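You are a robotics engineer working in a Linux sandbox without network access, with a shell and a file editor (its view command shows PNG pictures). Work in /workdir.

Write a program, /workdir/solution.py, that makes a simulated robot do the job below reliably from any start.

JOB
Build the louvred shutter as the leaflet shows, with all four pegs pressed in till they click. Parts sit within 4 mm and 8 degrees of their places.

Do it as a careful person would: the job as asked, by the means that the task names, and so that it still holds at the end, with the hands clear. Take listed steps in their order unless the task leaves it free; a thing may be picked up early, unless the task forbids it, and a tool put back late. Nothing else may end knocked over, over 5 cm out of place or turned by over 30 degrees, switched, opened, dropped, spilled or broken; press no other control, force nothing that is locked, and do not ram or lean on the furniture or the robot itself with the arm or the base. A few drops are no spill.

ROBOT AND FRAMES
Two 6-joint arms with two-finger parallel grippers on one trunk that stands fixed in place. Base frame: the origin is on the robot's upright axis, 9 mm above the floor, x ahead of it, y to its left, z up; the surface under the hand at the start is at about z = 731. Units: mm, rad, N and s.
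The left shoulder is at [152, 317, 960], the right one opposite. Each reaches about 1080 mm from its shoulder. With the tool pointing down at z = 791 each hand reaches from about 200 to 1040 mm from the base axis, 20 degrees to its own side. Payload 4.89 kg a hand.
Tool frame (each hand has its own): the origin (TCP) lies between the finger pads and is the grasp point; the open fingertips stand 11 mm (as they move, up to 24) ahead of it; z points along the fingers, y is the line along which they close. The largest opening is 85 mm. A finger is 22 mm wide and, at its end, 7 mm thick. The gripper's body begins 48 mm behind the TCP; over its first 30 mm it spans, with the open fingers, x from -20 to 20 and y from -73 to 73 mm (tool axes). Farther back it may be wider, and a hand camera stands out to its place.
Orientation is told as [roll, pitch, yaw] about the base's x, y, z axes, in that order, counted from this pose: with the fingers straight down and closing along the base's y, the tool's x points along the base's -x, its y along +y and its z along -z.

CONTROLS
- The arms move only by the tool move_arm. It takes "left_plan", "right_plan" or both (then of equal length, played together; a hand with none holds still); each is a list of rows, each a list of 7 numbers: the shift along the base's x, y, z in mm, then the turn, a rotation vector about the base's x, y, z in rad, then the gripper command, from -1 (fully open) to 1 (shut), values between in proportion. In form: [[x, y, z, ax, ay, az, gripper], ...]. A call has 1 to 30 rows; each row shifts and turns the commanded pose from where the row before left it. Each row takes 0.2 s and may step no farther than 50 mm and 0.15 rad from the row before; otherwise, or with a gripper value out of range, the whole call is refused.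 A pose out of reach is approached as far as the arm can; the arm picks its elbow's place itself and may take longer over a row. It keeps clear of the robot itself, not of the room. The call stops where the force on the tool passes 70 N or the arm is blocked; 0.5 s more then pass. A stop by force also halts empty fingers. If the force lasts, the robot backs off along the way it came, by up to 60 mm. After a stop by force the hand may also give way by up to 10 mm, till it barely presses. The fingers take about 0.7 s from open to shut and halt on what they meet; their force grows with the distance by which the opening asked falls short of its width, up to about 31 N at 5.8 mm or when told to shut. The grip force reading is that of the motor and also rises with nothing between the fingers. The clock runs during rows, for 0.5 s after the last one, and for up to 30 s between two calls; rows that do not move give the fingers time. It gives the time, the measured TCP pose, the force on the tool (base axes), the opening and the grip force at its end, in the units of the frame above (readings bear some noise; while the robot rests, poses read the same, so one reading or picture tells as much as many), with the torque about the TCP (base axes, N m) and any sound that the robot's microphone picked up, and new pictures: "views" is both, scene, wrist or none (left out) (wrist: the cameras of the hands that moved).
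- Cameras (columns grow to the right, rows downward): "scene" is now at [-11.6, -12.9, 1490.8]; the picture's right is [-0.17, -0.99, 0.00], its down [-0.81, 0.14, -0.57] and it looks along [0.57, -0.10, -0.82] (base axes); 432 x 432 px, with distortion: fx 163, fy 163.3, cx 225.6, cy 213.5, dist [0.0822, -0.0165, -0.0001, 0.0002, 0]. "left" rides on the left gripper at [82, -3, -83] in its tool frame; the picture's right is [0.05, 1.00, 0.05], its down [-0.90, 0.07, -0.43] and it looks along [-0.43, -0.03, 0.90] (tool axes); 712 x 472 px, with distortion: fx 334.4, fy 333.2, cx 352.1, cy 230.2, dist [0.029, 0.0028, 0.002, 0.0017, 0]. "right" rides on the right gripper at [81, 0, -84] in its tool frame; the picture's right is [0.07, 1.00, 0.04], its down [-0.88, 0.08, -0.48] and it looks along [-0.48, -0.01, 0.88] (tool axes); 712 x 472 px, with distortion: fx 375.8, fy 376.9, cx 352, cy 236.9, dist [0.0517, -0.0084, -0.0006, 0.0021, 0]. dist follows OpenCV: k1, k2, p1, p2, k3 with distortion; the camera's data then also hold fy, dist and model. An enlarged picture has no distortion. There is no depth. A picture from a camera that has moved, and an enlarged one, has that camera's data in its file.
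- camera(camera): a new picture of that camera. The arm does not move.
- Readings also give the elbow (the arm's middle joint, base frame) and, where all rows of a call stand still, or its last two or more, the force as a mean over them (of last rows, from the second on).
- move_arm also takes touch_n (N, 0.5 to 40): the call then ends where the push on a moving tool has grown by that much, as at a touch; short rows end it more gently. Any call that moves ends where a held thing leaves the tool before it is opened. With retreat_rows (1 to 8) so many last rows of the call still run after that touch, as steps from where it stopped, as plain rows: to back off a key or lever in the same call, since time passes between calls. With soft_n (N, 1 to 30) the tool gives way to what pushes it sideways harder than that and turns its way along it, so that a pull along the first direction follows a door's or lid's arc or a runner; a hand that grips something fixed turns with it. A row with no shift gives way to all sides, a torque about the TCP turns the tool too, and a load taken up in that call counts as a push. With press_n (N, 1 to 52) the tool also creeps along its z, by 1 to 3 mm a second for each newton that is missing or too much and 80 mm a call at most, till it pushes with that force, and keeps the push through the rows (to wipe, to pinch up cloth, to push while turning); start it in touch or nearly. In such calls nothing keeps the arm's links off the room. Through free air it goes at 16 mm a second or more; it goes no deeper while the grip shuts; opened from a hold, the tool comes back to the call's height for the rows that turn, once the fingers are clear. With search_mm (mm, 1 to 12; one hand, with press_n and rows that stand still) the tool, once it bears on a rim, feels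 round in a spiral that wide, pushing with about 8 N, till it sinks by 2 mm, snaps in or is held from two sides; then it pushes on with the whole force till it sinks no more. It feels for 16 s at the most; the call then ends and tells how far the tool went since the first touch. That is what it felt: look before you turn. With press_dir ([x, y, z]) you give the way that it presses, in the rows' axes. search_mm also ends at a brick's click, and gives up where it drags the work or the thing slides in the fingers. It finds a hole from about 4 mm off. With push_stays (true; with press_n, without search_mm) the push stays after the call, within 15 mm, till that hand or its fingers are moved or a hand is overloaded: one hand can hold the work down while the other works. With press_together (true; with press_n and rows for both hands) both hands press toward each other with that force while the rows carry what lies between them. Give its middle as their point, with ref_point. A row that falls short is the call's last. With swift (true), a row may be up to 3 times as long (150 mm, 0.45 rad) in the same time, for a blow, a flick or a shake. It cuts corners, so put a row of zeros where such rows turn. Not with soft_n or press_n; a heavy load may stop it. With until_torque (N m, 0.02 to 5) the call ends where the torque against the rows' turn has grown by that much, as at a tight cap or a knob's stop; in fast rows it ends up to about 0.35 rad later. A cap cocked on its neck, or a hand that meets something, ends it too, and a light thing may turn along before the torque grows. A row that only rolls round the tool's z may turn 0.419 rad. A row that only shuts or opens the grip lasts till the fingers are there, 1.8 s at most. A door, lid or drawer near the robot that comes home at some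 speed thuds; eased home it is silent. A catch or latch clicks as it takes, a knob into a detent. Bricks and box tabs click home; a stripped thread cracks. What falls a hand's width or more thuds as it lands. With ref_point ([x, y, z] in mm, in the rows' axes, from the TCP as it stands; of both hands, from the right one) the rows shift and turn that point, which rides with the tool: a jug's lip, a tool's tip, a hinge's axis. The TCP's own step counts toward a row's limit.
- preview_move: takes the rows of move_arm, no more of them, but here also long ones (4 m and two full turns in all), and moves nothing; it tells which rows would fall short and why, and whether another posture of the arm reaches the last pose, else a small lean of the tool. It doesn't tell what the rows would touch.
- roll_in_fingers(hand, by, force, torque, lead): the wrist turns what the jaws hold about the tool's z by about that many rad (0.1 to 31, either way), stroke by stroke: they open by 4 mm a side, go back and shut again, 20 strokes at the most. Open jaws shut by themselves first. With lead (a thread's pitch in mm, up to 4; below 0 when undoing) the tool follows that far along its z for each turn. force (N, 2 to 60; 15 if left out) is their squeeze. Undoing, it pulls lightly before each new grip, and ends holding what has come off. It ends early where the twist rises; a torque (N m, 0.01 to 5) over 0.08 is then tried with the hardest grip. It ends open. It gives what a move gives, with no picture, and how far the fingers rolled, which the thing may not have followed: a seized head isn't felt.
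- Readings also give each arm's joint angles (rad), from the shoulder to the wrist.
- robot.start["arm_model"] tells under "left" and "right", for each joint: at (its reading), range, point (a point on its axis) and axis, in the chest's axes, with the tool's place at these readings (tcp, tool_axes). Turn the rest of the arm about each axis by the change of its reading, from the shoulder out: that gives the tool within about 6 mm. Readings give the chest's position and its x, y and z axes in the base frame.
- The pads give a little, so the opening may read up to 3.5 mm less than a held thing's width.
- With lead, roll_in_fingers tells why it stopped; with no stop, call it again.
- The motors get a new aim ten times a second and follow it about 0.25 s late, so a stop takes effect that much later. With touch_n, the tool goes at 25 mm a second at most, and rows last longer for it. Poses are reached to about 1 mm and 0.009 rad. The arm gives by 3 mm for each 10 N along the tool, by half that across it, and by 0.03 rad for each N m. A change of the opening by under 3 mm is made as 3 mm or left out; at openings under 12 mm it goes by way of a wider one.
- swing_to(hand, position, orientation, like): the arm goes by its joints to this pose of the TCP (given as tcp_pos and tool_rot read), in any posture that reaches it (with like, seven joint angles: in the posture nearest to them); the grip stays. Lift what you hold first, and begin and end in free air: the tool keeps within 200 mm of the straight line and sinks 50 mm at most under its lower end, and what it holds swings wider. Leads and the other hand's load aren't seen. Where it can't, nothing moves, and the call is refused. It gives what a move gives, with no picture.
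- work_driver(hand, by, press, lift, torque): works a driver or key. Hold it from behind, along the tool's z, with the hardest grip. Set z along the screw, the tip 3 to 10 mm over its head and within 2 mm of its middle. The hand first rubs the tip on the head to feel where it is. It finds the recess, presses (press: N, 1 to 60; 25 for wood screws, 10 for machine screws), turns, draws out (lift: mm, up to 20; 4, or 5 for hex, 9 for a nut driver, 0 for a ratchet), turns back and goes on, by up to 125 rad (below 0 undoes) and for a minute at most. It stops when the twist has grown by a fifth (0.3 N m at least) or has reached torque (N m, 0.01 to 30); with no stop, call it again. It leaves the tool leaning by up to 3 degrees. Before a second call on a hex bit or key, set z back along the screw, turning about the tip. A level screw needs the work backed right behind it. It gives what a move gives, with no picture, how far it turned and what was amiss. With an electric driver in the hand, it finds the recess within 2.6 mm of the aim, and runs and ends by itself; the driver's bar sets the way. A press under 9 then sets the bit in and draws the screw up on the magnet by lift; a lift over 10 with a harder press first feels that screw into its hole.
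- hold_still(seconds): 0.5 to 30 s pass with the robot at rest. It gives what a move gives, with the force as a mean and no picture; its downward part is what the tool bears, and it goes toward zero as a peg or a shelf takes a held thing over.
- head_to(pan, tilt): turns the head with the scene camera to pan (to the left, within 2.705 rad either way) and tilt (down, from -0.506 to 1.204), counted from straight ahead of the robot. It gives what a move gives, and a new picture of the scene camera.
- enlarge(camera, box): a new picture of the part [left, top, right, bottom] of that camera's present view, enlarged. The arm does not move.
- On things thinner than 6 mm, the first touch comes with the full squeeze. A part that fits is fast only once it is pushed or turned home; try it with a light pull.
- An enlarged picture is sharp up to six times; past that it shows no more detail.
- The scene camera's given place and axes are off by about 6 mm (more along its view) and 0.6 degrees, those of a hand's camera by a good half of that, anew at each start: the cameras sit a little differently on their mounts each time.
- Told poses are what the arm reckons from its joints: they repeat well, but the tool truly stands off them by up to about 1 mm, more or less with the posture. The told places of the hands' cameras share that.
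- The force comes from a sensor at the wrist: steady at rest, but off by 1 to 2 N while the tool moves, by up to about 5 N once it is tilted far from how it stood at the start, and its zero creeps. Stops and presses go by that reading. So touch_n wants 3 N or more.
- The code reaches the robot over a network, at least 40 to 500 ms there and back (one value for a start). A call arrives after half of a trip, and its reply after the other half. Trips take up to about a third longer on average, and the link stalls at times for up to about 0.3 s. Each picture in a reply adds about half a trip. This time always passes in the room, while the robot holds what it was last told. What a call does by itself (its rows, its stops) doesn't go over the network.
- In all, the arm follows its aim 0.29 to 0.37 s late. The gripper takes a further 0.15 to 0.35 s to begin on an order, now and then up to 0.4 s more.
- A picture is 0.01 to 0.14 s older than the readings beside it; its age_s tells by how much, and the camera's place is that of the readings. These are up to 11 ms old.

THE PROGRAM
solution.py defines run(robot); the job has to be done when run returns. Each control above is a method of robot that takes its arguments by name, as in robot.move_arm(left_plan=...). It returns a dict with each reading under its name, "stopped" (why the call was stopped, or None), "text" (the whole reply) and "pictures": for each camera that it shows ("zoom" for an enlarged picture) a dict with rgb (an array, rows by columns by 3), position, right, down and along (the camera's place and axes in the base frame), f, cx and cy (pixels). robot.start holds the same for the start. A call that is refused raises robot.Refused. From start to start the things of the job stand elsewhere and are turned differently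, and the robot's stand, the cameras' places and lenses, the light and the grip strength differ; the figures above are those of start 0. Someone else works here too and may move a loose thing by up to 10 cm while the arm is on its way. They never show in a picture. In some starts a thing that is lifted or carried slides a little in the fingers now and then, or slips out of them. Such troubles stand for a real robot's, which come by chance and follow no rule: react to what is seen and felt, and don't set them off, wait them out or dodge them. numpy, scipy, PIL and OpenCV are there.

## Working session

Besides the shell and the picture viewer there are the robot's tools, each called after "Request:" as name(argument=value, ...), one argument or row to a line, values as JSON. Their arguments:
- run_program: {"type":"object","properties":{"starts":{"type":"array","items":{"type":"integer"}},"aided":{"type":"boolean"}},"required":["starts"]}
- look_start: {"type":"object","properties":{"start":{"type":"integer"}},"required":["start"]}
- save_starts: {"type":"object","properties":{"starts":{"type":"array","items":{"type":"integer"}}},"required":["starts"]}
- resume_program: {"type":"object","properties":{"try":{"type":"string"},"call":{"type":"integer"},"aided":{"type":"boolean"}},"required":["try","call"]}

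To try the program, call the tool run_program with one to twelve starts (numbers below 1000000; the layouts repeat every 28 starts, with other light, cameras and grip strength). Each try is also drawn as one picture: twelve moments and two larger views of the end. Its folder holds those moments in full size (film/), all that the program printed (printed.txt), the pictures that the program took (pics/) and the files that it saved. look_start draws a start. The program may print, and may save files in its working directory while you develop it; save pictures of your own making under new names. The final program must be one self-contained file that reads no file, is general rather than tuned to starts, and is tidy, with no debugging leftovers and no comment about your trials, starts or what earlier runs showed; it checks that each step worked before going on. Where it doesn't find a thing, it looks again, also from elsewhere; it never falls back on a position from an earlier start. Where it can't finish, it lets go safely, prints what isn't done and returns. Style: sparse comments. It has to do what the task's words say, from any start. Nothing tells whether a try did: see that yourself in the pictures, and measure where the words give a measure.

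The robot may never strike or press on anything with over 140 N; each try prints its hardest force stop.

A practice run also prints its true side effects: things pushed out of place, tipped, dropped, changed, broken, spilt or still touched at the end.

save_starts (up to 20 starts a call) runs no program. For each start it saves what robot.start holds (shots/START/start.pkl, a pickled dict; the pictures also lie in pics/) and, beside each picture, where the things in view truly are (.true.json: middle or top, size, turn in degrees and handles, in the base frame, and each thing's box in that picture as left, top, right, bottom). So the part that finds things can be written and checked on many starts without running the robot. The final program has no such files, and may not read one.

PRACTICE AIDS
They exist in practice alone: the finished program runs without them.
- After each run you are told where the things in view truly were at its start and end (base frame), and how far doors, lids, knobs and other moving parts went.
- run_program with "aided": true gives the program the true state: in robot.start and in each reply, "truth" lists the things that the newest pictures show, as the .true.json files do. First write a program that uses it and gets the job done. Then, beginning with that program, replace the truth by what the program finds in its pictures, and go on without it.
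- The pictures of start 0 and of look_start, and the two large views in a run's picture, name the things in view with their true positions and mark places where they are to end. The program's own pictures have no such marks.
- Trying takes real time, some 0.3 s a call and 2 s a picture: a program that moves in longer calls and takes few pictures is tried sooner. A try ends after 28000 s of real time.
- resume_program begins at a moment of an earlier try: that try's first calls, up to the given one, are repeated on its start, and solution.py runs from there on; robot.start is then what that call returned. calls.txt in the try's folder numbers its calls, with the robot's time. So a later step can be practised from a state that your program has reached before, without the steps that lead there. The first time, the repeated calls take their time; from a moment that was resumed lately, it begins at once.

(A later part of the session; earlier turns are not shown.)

View /workdir/v/a.png

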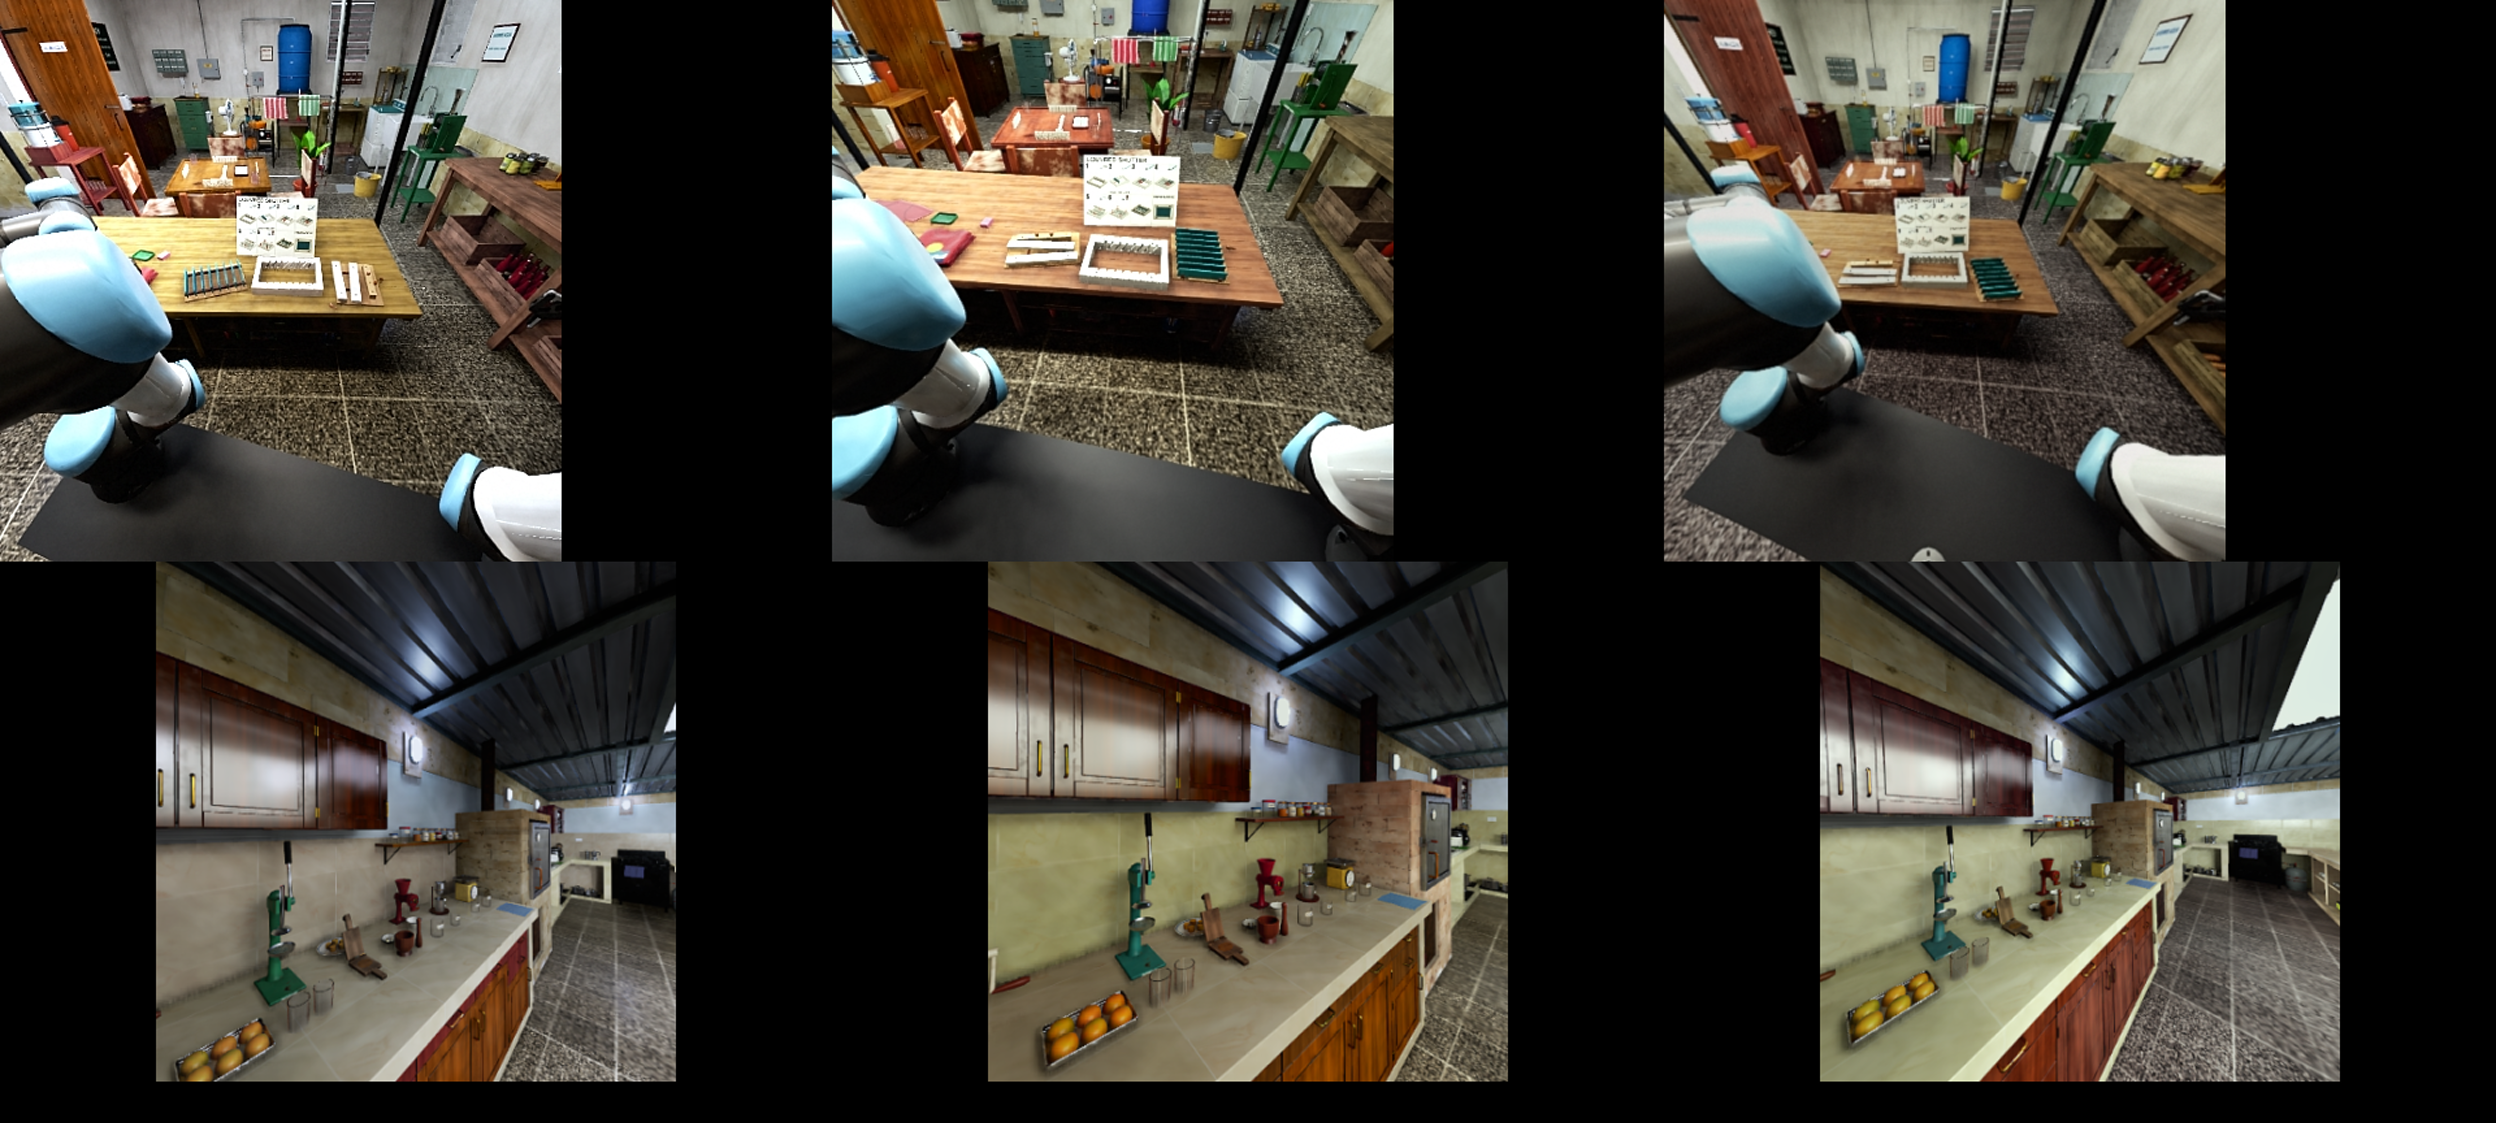

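View /workdir/v/b.png

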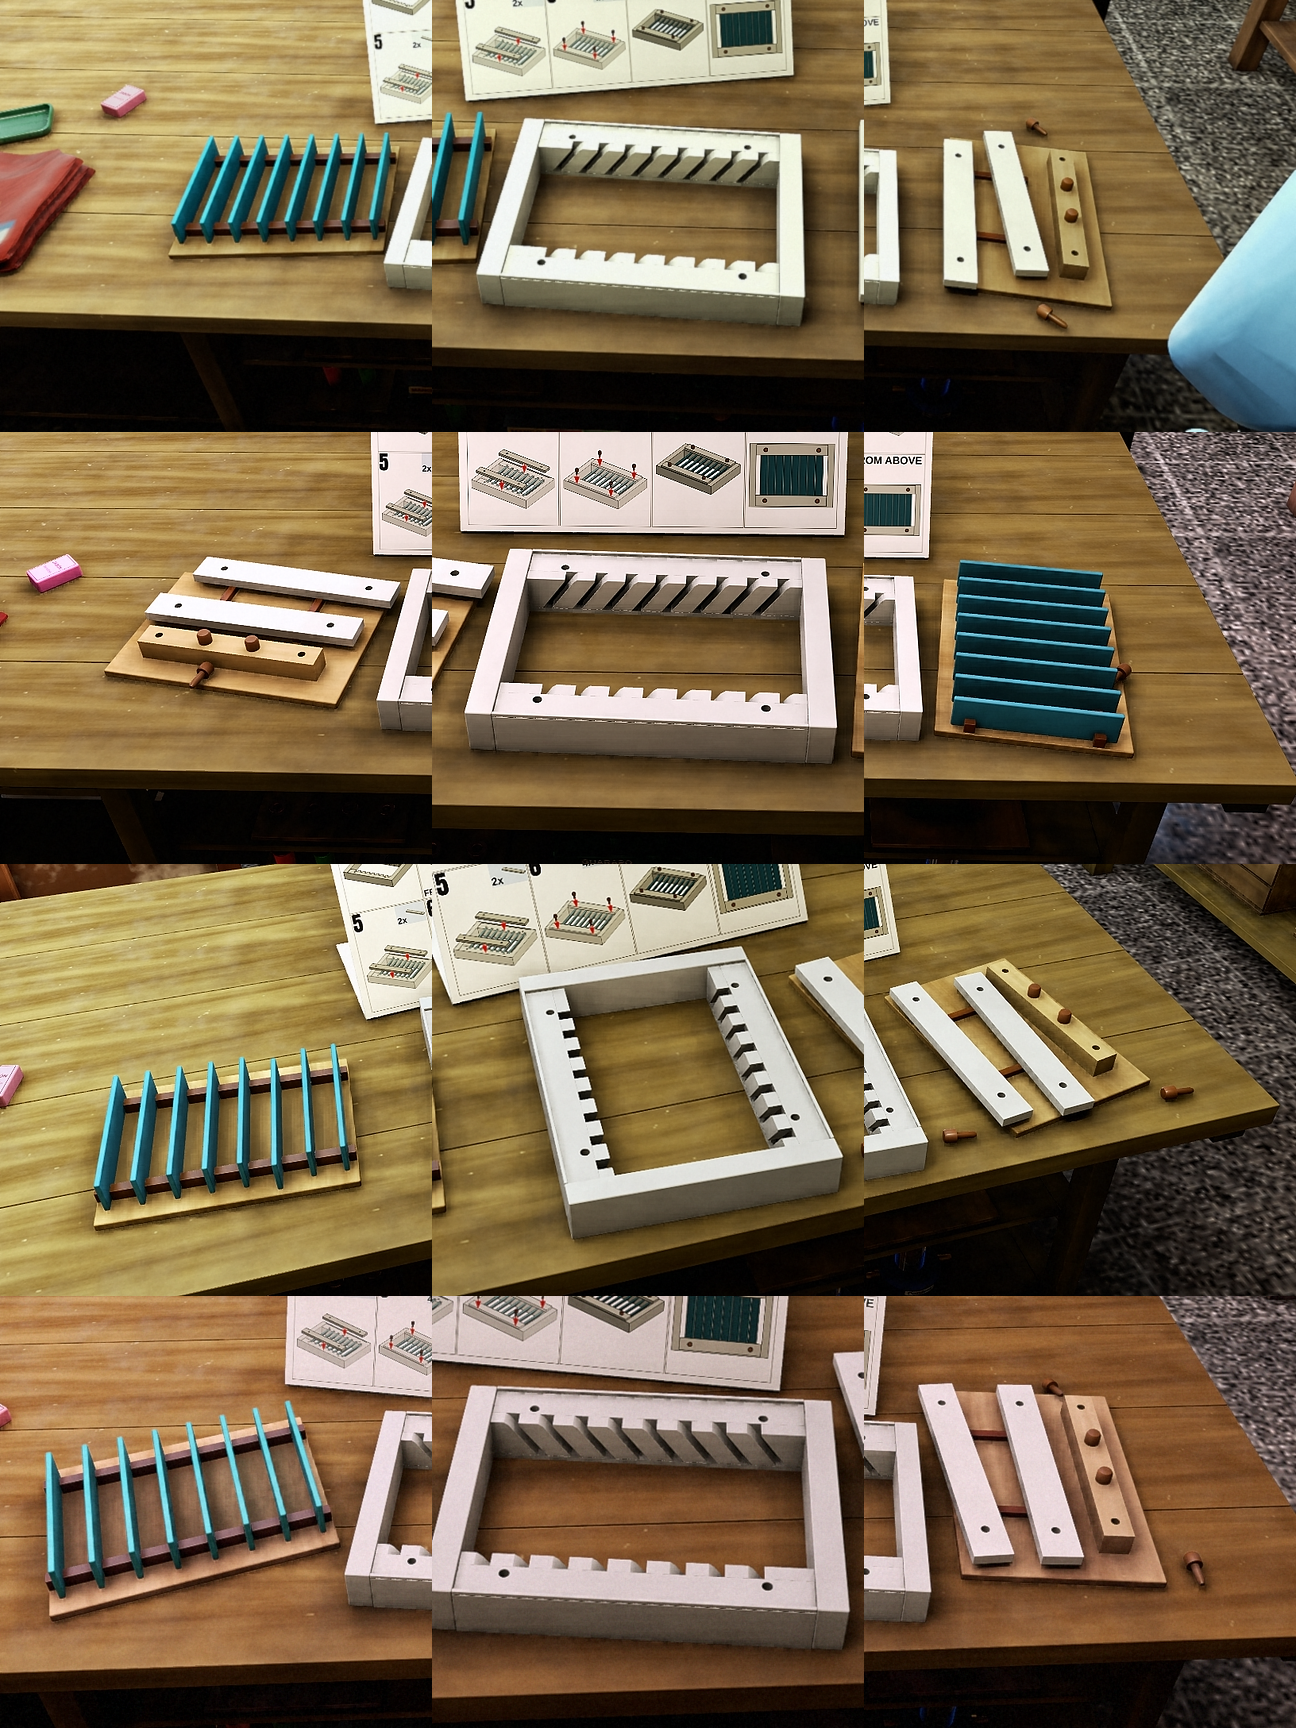

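```bash
cd /workdir && ls
```

```text
dev
dump.py
pics
runs
sheet.py
shots
solution.py
src
start0
v
```

```bash
cd /workdir && cat src/10_geometry.py src/20_kinematics.py src/30_views.py
```

```text
"""Builds the louvred shutter: eight slats, two cover strips, four pegs."""
import itertools

import cv2
import numpy as np
from scipy import ndimage
from scipy.optimize import least_squares
from scipy.spatial.transform import Rotation

X, Y, Z = np.eye(3)


class Setback(Exception):
    """A step did not work and may be tried again."""


class GiveUp(Exception):
    """The job cannot be finished."""


# ---------------------------------------------------------------- geometry

def unit(v):
    v = np.asarray(v, float)
    return v / np.maximum(np.linalg.norm(v, axis=-1, keepdims=True), 1e-9)


def shift(v):
    v = np.asarray(v, float)
    T = np.tile(np.eye(4), v.shape[:-1] + (1, 1))
    T[..., :3, 3] = v
    return T


def turn(axis, angle=1.0):
    v = np.asarray(angle, float)[..., None] * np.asarray(axis, float)
    T = np.tile(np.eye(4), v.shape[:-1] + (1, 1))
    T[..., :3, :3] = Rotation.from_rotvec(v.reshape(-1, 3)).as_matrix().reshape(v.shape + (3,))
    return T


def flat_pose(position, yaw):
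    return shift(position) @ turn(Z, yaw)


def axes_pose(position, x, z):
    """A pose with the given z axis and its x axis as near to x as can be."""
    z = unit(z)
    y = unit(np.cross(z, x))
    T = shift(position)
    T[:3, :3] = np.stack([np.cross(y, z), y, z], 1)
    return T


def inv(T):
    return np.linalg.inv(T)


def place(T, points):
    points = np.asarray(points, float)
    if points.ndim == 1:
        return T[..., :3, :3] @ points + T[..., :3, 3]
    return points @ np.swapaxes(T[..., :3, :3], -1, -2) + T[..., None, :3, 3]


def at(T):
    return T[..., :3, 3]


def heading(v):
    return np.arctan2(v[..., 1], v[..., 0])


def length(v):
    return np.linalg.norm(v, axis=-1)


def step_between(A, B):
    """Shift and rotation vector, in base axes, that lead from pose A to pose B."""
    return at(B) - at(A), Rotation.from_matrix(B[..., :3, :3] @ np.swapaxes(A[..., :3, :3], -1, -2)).as_rotvec()


def stepped(T, move, rotation):
    """T shifted, and turned about its own origin, in base axes."""
    return shift(at(T) + move) @ turn(rotation) @ shift(-at(T)) @ T


def nudged(T, d):
    return T @ shift(d[:3]) @ turn(d[3:6])


def grid(*ranges):
    return np.array(list(itertools.product(*ranges)), float)


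class Box:
    def __init__(self, pose, half):
        self.pose, self.half = pose, np.asarray(half, float)

    @classmethod
    def between(cls, a, b):
        a, b = np.array(a, float), np.array(b, float)
        return cls(shift((a + b) / 2), abs(b - a) / 2)

    def moved(self, T):
        return Box(T @ self.pose, self.half)

    def local(self, points):
        return (points - at(self.pose)) @ self.pose[:3, :3]

    def corners(self):
        return place(self.pose, grid((-1, 1), (-1, 1), (-1, 1)) * self.half)

    def distance(self, points):
        d = abs(self.local(points)) - self.half
        return length(np.maximum(d, 0)) + np.minimum(d.max(-1), 0)

    def hides(self, points, eye, grow=-0.2):
        a = self.local(points)
        d = self.local(eye) - a
        d[abs(d) < 1e-9] = 1e-9
        t0, t1 = (-self.half - grow - a) / d, (self.half + grow - a) / d
        return np.maximum(np.minimum(t0, t1).max(-1), 0) < np.minimum(np.maximum(t0, t1).min(-1), 1)


def clearance(points, radii, boxes):
    """Least gap between spheres (the last axis but one lists them) and boxes."""
    gap = np.full(points.shape[:-2], 200.0)
    for box in boxes:
        gap = np.minimum(gap, (box.distance(points) - radii).min(-1))
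    return gap


# -------------------------------------------------------------- kinematics

DOWN = np.diag([-1.0, 1.0, -1.0, 1.0])
UPPER_ARM, FOREARM, SIDE_STEP, WRIST, TOOL = 425.4, 391.9, 134.1, 100.0, 242.3
STRETCH = UPPER_ARM + FOREARM - 8
ROLL_LIMIT = 3.0
WIDEST = 85.2


def fingertip(opening):
    """How far the fingertips stand ahead of the TCP."""
    return np.interp(opening, (0, 21, 43, 64, 85), (24.2, 24.3, 22.3, 18.0, 11.0))


def hand_spheres(opening):
    w, t = opening / 2, fingertip(opening)
    rows = [(x, w + y, t - z, 1) for x in (-10, -5, 0, 5, 10) for y in (1, 6.5) for z in (1, 6, 12, 22, 36)
            if z == 1 or abs(x) != 5]
    rows += [(x, w + y, t - z, 4) for x in (-4, 4) for y, z in ((9.5, 21), (10.5, 30), (14, 39))]
    rows += [(x, w + 25.5, t - 51, 7) for x in (-9, 0, 9)]
    knuckle = np.interp(opening, (0, 85), (55, 63)), np.interp(opening, (0, 85), (-63, -87))
    rows += [(x, *knuckle, 9) for x in (-11, 11)]
    rows += [(x, (knuckle[0] + w + 25.5) / 2, (knuckle[1] + t - 51) / 2, 8) for x in (-11, 11)]
    rows += [(x, y, z, 8) for x in (-13, 13) for y, z in ((w + 8, t - 46), (14, -54))]
    rows += [(x, -y, z, r) for x, y, z, r in rows]
    rows += [(0, 0, -100, 40), (0, 0, -135, 43), (0, 0, -175, 45)]
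    rows += [(84, -14, -92, 22), (84, 14, -92, 22), (58, 0, -118, 22)]
    rows = np.array(rows, float)
    return rows[:, :3], rows[:, 3]


def hand_boxes(opening):
    """The gripper's outline, for telling what it hides."""
    w, t = opening / 2, fingertip(opening)
    boxes = [Box.between((-20, -66, -95), (20, 66, -48)), Box.between((-38, -42, -300), (38, 42, -78))]
    for s in (-1, 1):
        boxes += [Box.between((-11, s * w, t - 38), (11, s * (w + 7.5), t)),
                  Box.between((-8, s * (w + 6), t - 40), (8, s * (w + 16), t - 14)),
                  Box.between((-19, s * (w + 1), -60), (19, s * (w + 33), t - 37)),
                  Box.between((-19, s * 14, -70), (19, s * min(w + 52, 74), t - 54))]
    return boxes


class Linkage:
    """One arm's geometry.

    A posture is (pan, wrist distance, TCP height, pitch, lean, roll).
    """

    def __init__(self, side, shoulder):
        self.side, self.shoulder = side, np.asarray(shoulder, float)

    def posture(self, T):
        wrist = at(T) - TOOL * T[..., :3, 2] - self.shoulder
        out = np.sqrt(np.maximum(length(wrist[..., :2]) ** 2 - SIDE_STEP ** 2, 1))
        pan = heading(wrist) + self.side * np.arctan2(SIDE_STEP, out)
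        M = turn(Z, -pan) @ T @ DOWN
        pitch = np.arctan2(M[..., 0, 2], M[..., 2, 2])
        lean = np.arcsin(np.clip(-M[..., 1, 2], -1, 1))
        roll = np.arctan2(M[..., 1, 0], M[..., 1, 1])
        return np.stack([pan, out - WRIST * np.cos(pitch), T[..., 2, 3], pitch, lean, roll], -1)

    def wrist_height(self, u):
        pitch, lean = u[..., 3], u[..., 4]
        return u[..., 2] + TOOL * np.cos(pitch) * np.cos(lean) + WRIST * np.sin(pitch) - self.shoulder[2]

    def in_plane(self, u, out, inward, up):
        c, s = np.cos(u[..., 0]), np.sin(u[..., 0])
        return self.shoulder + np.stack([out * c + self.side * inward * s, out * s - self.side * inward * c, up], -1)

    def pose(self, u):
        T = turn(Z, u[..., 0]) @ turn(Y, u[..., 3]) @ turn(X, u[..., 4]) @ turn(Z, u[..., 5]) @ DOWN
        wrist = self.in_plane(u, u[..., 1] + WRIST * np.cos(u[..., 3]), SIDE_STEP,
                              self.wrist_height(u) - WRIST * np.sin(u[..., 3]))
        T[..., :3, 3] = wrist + TOOL * T[..., :3, 2]
        return T

    def spare_reach(self, T):
        """Reach left over in mm; below zero where the arm cannot take the pose."""
        u = self.posture(T)
        spare = STRETCH - np.hypot(u[..., 1], self.wrist_height(u))
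        easy = (abs(u[..., 5]) < ROLL_LIMIT) & (abs(u[..., 4]) < 1.2) & (abs(u[..., 3]) < 1.45) & (u[..., 1] > 230)
        return np.where(easy, spare, -100.0)

    def sweep(self, a, b, count):
        u = np.linspace(a, b, count)
        farthest = np.sqrt(np.maximum((STRETCH + 4) ** 2 - self.wrist_height(u) ** 2, 1))
        u[1:-1, 1] = np.minimum(u[:, 1], farthest)[1:-1]
        return self.pose(u)

    def spheres(self, T):
        u = self.posture(T)
        out, up = u[..., 1], self.wrist_height(u)
        d = np.minimum(np.hypot(out, up), UPPER_ARM + FOREARM)
        raised = np.arctan2(up, out) + np.arccos(np.clip((d * d + UPPER_ARM ** 2 - FOREARM ** 2) / (2 * d * UPPER_ARM), -1, 1))
        elbow_out, elbow_up = UPPER_ARM * np.cos(raised), UPPER_ARM * np.sin(raised)
        balls = [(at(T) - back * T[..., :3, 2], 54) for back in (215, 262)]
        balls += [(self.in_plane(u, out + k * np.cos(u[..., 3]), SIDE_STEP, up - k * np.sin(u[..., 3])), 54) for k in (-20, 40)]
        balls += [(self.in_plane(u, out, inward, up), 54) for inward in (70, -10)]
        for k in np.linspace(0, 0.85, 6):
            balls += [(self.in_plane(u, elbow_out + k * (out - elbow_out), 7, elbow_up + k * (up - elbow_up)), 70 - 25 * k),
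                      (self.in_plane(u, (1 - k) * elbow_out, 138, (1 - k) * elbow_up), 75)]
        return np.stack([b[0] for b in balls], -2), np.array([b[1] for b in balls], float)


# ---------------------------------------------------------------- pictures

class View:
    """A picture with its camera's data."""

    def __init__(self, picture):
        self.image = np.asarray(picture["rgb"], np.float32)
        u, _, v = np.linalg.svd(np.stack([picture[k] for k in ("right", "down", "along")], 1))
        self.told = shift(picture["position"])
        self.told[:3, :3] = u @ v
        self.pose = self.told
        self.focal = np.array([picture["f"], picture.get("fy", picture["f"])], float)
        self.centre = np.array([picture["cx"], picture["cy"]], float)
        self.dist = np.array(picture.get("dist", np.zeros(5)), float)
        self.size = np.array(self.image.shape[1::-1])
        self.blinds = []

    def bend(self, xy):
        k1, k2, p1, p2 = self.dist[:4]
        x, y = xy[..., 0], xy[..., 1]
        r = np.minimum(x * x + y * y, 3.0)
        gain = 1 + k1 * r + k2 * r * r
        return np.stack([x * gain + 2 * p1 * x * y + p2 * (r + 2 * x * x),
                         y * gain + p1 * (r + 2 * y * y) + 2 * p2 * x * y], -1)

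    def depth(self, points):
        return (points - at(self.pose)) @ self.pose[:3, 2]

    def project(self, points, pose=None):
        pose = self.pose if pose is None else pose
        q = (points - at(pose)) @ pose[:3, :3]
        xy = q[..., :2] / np.maximum(q[..., 2:], 1)
        return (self.bend(np.clip(xy, -5, 5)) if self.dist.any() else xy) * self.focal + self.centre

    def ray(self, pixels):
        bent = (np.asarray(pixels, float) - self.centre) / self.focal
        xy = bent
        for _ in range(6):
            xy = xy + bent - self.bend(xy)
        return unit(np.concatenate([xy, np.ones_like(xy[..., :1])], -1) @ self.pose[:3, :3].T)

    def on_level(self, pixels, z):
        d = self.ray(pixels)
        return at(self.pose) + d * ((z - self.pose[2, 3]) / np.minimum(d[..., 2], -1e-3))[..., None]

    def pixel_mm(self, point):
        return max(self.depth(point), 20) / self.focal[0]

    def inside(self, pixels, margin=2):
        return ((pixels >= margin) & (pixels <= self.size - 1 - margin)).all(-1)

    def sees(self, points, others=()):
        seen = self.inside(self.project(points)) & (self.depth(points) > 20)
        for box in self.blinds:
            seen &= ~box.hides(points, at(self.pose), 1.5)
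        for box in others:
            seen &= ~box.hides(points, at(self.pose))
        return seen

    def sample(self, pixels, image=None):
        image = self.image if image is None else image
        flat = np.asarray(pixels, np.float32).reshape(-1, 2)
        padded = np.concatenate([flat, np.zeros((1024 - len(flat) % 1024, 2), np.float32)]).reshape(-1, 1024, 2)
        values = cv2.remap(image, padded, None, cv2.INTER_LINEAR, borderMode=cv2.BORDER_REPLICATE)
        return values.reshape((-1,) + image.shape[2:])[:len(flat)].reshape(np.shape(pixels)[:-1] + image.shape[2:])
```

```bash
cd /workdir && cat dev/collect.py dev/data.py dev/t1.py sheet.py dump.py
```

```text
import pickle
class Col:
    def __init__(s,robot):
        s.r=robot; s.last=robot.start; s.meta=[]; s.truth={}; s.boxes=[]
        s.L={'left':Linkage(1,(60,420,960)),'right':Linkage(-1,(60,-420,960))}
        s.v0={k:View(p) for k,p in robot.start['pictures'].items()}
        s.mount={h:inv(s.T(h))@s.v0[h].pose for h in s.L}
        s.note(robot.start)
    def note(s,rep):
        for t in rep.get('truth',[]):
            l=s.truth.setdefault(t['name'].split()[-1] if 'board' not in t['name'] else t['name'],[])
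            if not any(length(np.subtract(t['centre'],o['centre']))<5 for o in l): l.append(t)
    def T(s,h):
        T=shift(s.last[h+'_tcp_pos']); T[:3,:3]=Rotation.from_euler('xyz',s.last[h+'_tool_rot']).as_matrix(); return T@DOWN
    def play(s,h,Ts,g=-1):
        Ts=np.concatenate([s.T(h)[None],Ts]); d,r=step_between(Ts[:-1],Ts[1:]); rows=np.c_[d,r,np.full(len(d),g)].tolist()
        for k in range(0,len(rows),30):
            s.last=s.r.move_arm(**{h+'_plan':rows[k:k+30]})
            if s.last['stopped']: print(s.last['stopped'])
    def go(s,h,T):
        l=s.L[h]; a,b=l.posture(s.T(h)),l.posture(T); n=2
        while True:
            Ts=l.sweep(a,b,n); d,r=step_between(Ts[:-1],Ts[1:])
            if length(d).max()<48 and length(r).max()<.145: break
            n+=1
        s.play(h,Ts[1:])
    def keep(s,rep,label):
        s.note(rep)
        for k,p in rep['pictures'].items():
            s.meta.append(dict(label=label,cam=k,truth=rep.get('truth'),T={h:s.T(h) for h in s.L}))
        return View(p)
    def aim(s,h,target,dist,pitch=None,lean=None,roll=None):
        l=s.L[h]; u=l.posture(s.T(h))
        g=grid(np.arange(-.9,.7,.15),np.arange(-.6,.7,.15),np.arange(-2.8,2.9,.4))
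        pan=l.posture(shift(target)@DOWN)[0]
        T=turn(Z,pan)@turn(Y,g[:,0])@turn(X,g[:,1])@turn(Z,g[:,2])@DOWN
        M=s.mount[h]; d=M[:3,:3]@unit([0,-.12,1])
        T[:,:3,3]=target-place(T,at(M)+dist*d)
        down=np.arccos(-(T[:,:3,:3]@d)[:,2])
        cost=down+.05*abs(g[:,2]-u[5]) if roll is None else length(g-[pitch,lean,roll])
        hp,hr=hand_spheres(85); ap,ar=l.spheres(T)
        ok=(l.spare_reach(T)>5)&(clearance(place(T,hp),hr,s.boxes)>25)&(clearance(ap,ar,s.boxes)>30)
        if not ok.any(): print('no view',h,target); return False
        s.go(h,T[np.argmin(cost+100*~ok)]); return True
    def zoom(s,h,P,half,label):
        v=s.v0[h]; C=s.T(h)@s.mount[h]; uv=v.project(P,C); r=half*v.focal[0]/length(P-at(C))
        s.keep(s.r.enlarge(camera=h,box=[float(x) for x in(uv[0]-1.5*r,uv[1]-r,uv[0]+1.5*r,uv[1]+r)]),label)
def run(robot):
    c=Col(robot)
    park={h:shift((380,l.side*600,1030))@turn(Z,l.side*.7)@DOWN for h,l in c.L.items()}
    for h in c.L: c.go(h,park[h])
    v=c.keep(robot.head_to(pan=robot.start['head pan, tilt'][0],tilt=0.76),'wide')
    def tile(x,y,w,label):
        a=v.centre+v.focal*[x-w,y-w]; b=v.centre+v.focal*[x+w,y+w]
        c.keep(robot.enlarge(camera='scene',box=[*map(float,a),*map(float,b)]),label)
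    for x in(-.63,-.21,.21,.63): tile(x,0,.25,'tile')
    tile(0,-.18,.4,'leaf')
    fr=c.truth['frame'][0]; fc=np.array(fr['centre']); tz=fc[2]-23
    c.boxes=[Box.between((0,-2000,0),(2000,2000,tz+50))]
    if 'leaflet' in c.truth: lf=c.truth['leaflet'][0]; Lp=flat_pose(lf['centre'],np.radians(lf['yaw']))
    else: Lp=flat_pose(fc+[0,0,110]+290*unit(fc*[1,1,0]),heading(fc)-np.pi/2)
    c.boxes.append(Box(Lp@shift((0,-28,0))@turn(X,-.47),(230,10,155)))
    for h,l in c.L.items():
        for p,t,r in((-.1,0,0),(-.5,.3,.3),(-.2,-.3,1.6),(0,.2,-1.6),(-.3,0,-2.7)):
            if c.aim(h,fc+[0,0,19],320,p,t,r): c.keep(robot.camera(camera=h),'cal')
        near=lambda P:min(c.L,key=lambda k:length((P-c.L[k].shoulder)[:2]))==h
        for kind in('slat','strip'):
            P=np.mean([t['centre'] for t in c.truth[kind]],0)
            if near(P):
                if c.aim(h,P,340): c.keep(robot.camera(camera=h),kind)
                if c.aim(h,P,250,-.2,0,0): c.keep(robot.camera(camera=h),kind+'2')
        for t in c.truth['peg']:
            P=np.array(t['centre'])
            if near(P) and t['tilt']>2:
                if c.aim(h,P,230): c.zoom(h,P,55,'peg '+h)
                if c.aim(h,P,230,-.3,0,0): c.zoom(h,P,55,'peg2 '+h)
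        T=c.T(h)@shift((5,7,-20))@turn((.05,.1,.1)); c.go(h,T); errs=[]
        for k in range(4):
            errs.append(np.concatenate(step_between(c.T(h),T))); c.play(h,T[None])
        c.meta[-1].setdefault('errs',[]).append(errs)
        c.go(h,shift((0,0,60))@c.T(h)) if l.spare_reach(shift((0,0,60))@c.T(h))>0 else None
        c.go(h,park[h])
    pickle.dump((c.meta,c.truth),open('meta.pkl','wb'))
    print({k:len(v) for k,v in c.truth.items() if len(v)!={'slat':8,'peg':4,'strip':2}.get(k,1) and 'shirt' not in k},'leaflet' in c.truth)
    robot.head_to(pan=2.5,tilt=0)
import sys,os,glob,json,pickle
os.chdir('/workdir'); sys.path.insert(0,'/workdir')
from sheet import sheet
for f in sorted(glob.glob('src/*.py')): exec(compile(open(f).read(),f,'exec'))
np.set_printoptions(precision=2,suppress=True,linewidth=200)
STARTS=[s for s in range(112,140) if s not in(124,138)]
def pic(f):
    d=json.load(open(f[:-4]+'.json')); d['rgb']=cv2.imread(f)[:,:,::-1]
    return d
def load(s):
    r=[x for x in glob.glob(f'runs/0*_start{s}') if int(x[5:8])<=10][0]
    meta,truth=pickle.load(open(r+'/meta.pkl','rb'))
    fs=sorted(glob.glob(r+'/pics/*.png'))[3:]
    assert len(fs)==len(meta)
    vs=[]
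    for f,m in zip(fs,meta):
        v=View(pic(f)); v.label=m['label'].split()[0]; v.T=m['T']; v.file=f
        v.cam=m['cam'] if m['cam']!='zoom' else (m['label'].split()+['scene'])[1]
        if v.cam!='scene': v.blinds=[b.moved(m['T'][v.cam]) for b in hand_boxes(85)]
        vs.append(v)
    return vs,truth
def bgr(v): return np.clip(v.image[:,:,::-1],0,255).astype(np.uint8).copy()
from data import *
rows=[];pg=[]
for s in STARTS:
    vs,tr=load(s)
    if s in(113,116,118,121,127,131): rows+=[bgr(v)[60:380] for v in vs if v.label=='tile']
    pg+=[cv2.resize(bgr(v)[36:436,156:556],(180,180),interpolation=cv2.INTER_AREA) for v in vs if v.label=='peg']
sheet(rows,'v/a.png',4,0.8); sheet(pg,'v/b.png',9)
import cv2,sys,numpy as np
def sheet(files,out,cols=2,scale=1.0):
    ims=[cv2.imread(f) if isinstance(f,str) else f for f in files]
    h=max(i.shape[0] for i in ims); w=max(i.shape[1] for i in ims)
    rows=(len(ims)+cols-1)//cols
    S=np.zeros((rows*h,cols*w,3),np.uint8)
    for k,i in enumerate(ims):
        S[(k//cols)*h:(k//cols)*h+i.shape[0],(k%cols)*w:(k%cols)*w+i.shape[1]]=i
    if scale!=1: S=cv2.resize(S,None,fx=scale,fy=scale,interpolation=cv2.INTER_AREA if scale<1 else cv2.INTER_CUBIC)
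    cv2.imwrite(out,S)
if __name__=='__main__':
    sheet(sys.argv[4:],sys.argv[1],int(sys.argv[2]),float(sys.argv[3]))
import json,pickle,glob,sys
def things(s):
    th={}
    for c in ('scene','left','right'):
        for t in json.load(open(f'shots/{s}/pics/000_{c}.true.json'))['things']:
            th[(t['name'],tuple(t['centre']))]=t
    return list(th.values())
if __name__=='__main__':
  for s in sys.argv[1:]:
    th=things(s)
    sl=[t for t in th if t['name'].endswith('slat')]
    print(s,int(s)%28,' '.join(f"{t['name'].split()[-1]}{[int(x) for x in t['centre']]}/{int(t['yaw'])}/{t['tilt']}".replace(' ','') for t in th if t not in sl[1:-1] and 'board' not in t['name'] and 'shirt' not in t['name']))
```

```bash
cd /workdir && sed -i 's/    assert len(fs)==len(meta)/    fs=fs[:len(meta)]/' dev/data.py && cd dev && python t1.py && echo ok && cd .. && python -c "
import cv2
for f in 'ab': print(cv2.imread(f'v/{f}.png').shape)"; ls start0/pics; ls runs/010_start127; cat shots/0/pics/000_scene.true.json | head -c 1500
```

```text
ok
(1536, 1382, 3)
(1260, 1620, 3)
000_left.json
000_left.png
000_right.json
000_right.png
000_scene.json
000_scene.png
calls.txt
film
film.png
meta.pkl
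pics
printed.txt
solution.py
{"time_s": 0.0, "things": [{"name": "white shutter frame", "centre": [745.0, -117.0, 754.0], "size": [320.0, 240.0, 46.0], "yaw": -104.0, "tilt": 0, "foot_top_z": [731.0, 777.0], "box": [192, 164, 248, 199]}, {"name": "teal slat", "centre": [861.0, 320.0, 761.0], "size": [6.0, 176.0, 40.0], "yaw": 83.0, "tilt": 0, "foot_top_z": [741.0, 781.0], "box": [146, 163, 155, 188]}, {"name": "teal slat", "centre": [856.0, 284.0, 761.0], "size": [6.0, 176.0, 40.0], "yaw": 83.0, "tilt": 0, "foot_top_z": [741.0, 781.0], "box": [152, 163, 161, 187]}, {"name": "teal slat", "centre": [852.0, 249.0, 761.0], "size": [6.0, 176.0, 40.0], "yaw": 83.0, "tilt": 0, "foot_top_z": [741.0, 781.0], "box": [158, 164, 166, 187]}, {"name": "teal slat", "centre": [847.0, 213.0, 761.0], "size": [6.0, 176.0, 40.0], "yaw": 83.0, "tilt": 0, "foot_top_z": [741.0, 781.0], "box": [164, 164, 172, 187]}, {"name": "teal slat", "centre": [843.0, 177.0, 761.0], "size": [6.0, 176.0, 40.0], "yaw": 83.0, "tilt": 0, "foot_top_z": [741.0, 781.0], "box": [170, 164, 177, 187]}, {"name": "teal slat", "centre": [838.0, 141.0, 761.0], "size": [6.0, 176.0, 40.0], "yaw": 83.0, "tilt": 0, "foot_top_z": [741.0, 781.0], "box": [177, 163, 182, 187]}, {"name": "teal slat", "centre": [833.0, 106.0, 761.0], "size": [6.0, 176.0, 40.0], "yaw": 83.0, "tilt": 0, "foot_top_z": [741.0, 781.0], "box": [183, 163, 187, 187]}, {"name": "teal slat", "centre": [829.0, 70.0, 761.0], "size": [6.0, 176.0, 40.0], "yaw": 83.0, "tilt": 0, "foot_top_z": [7
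```

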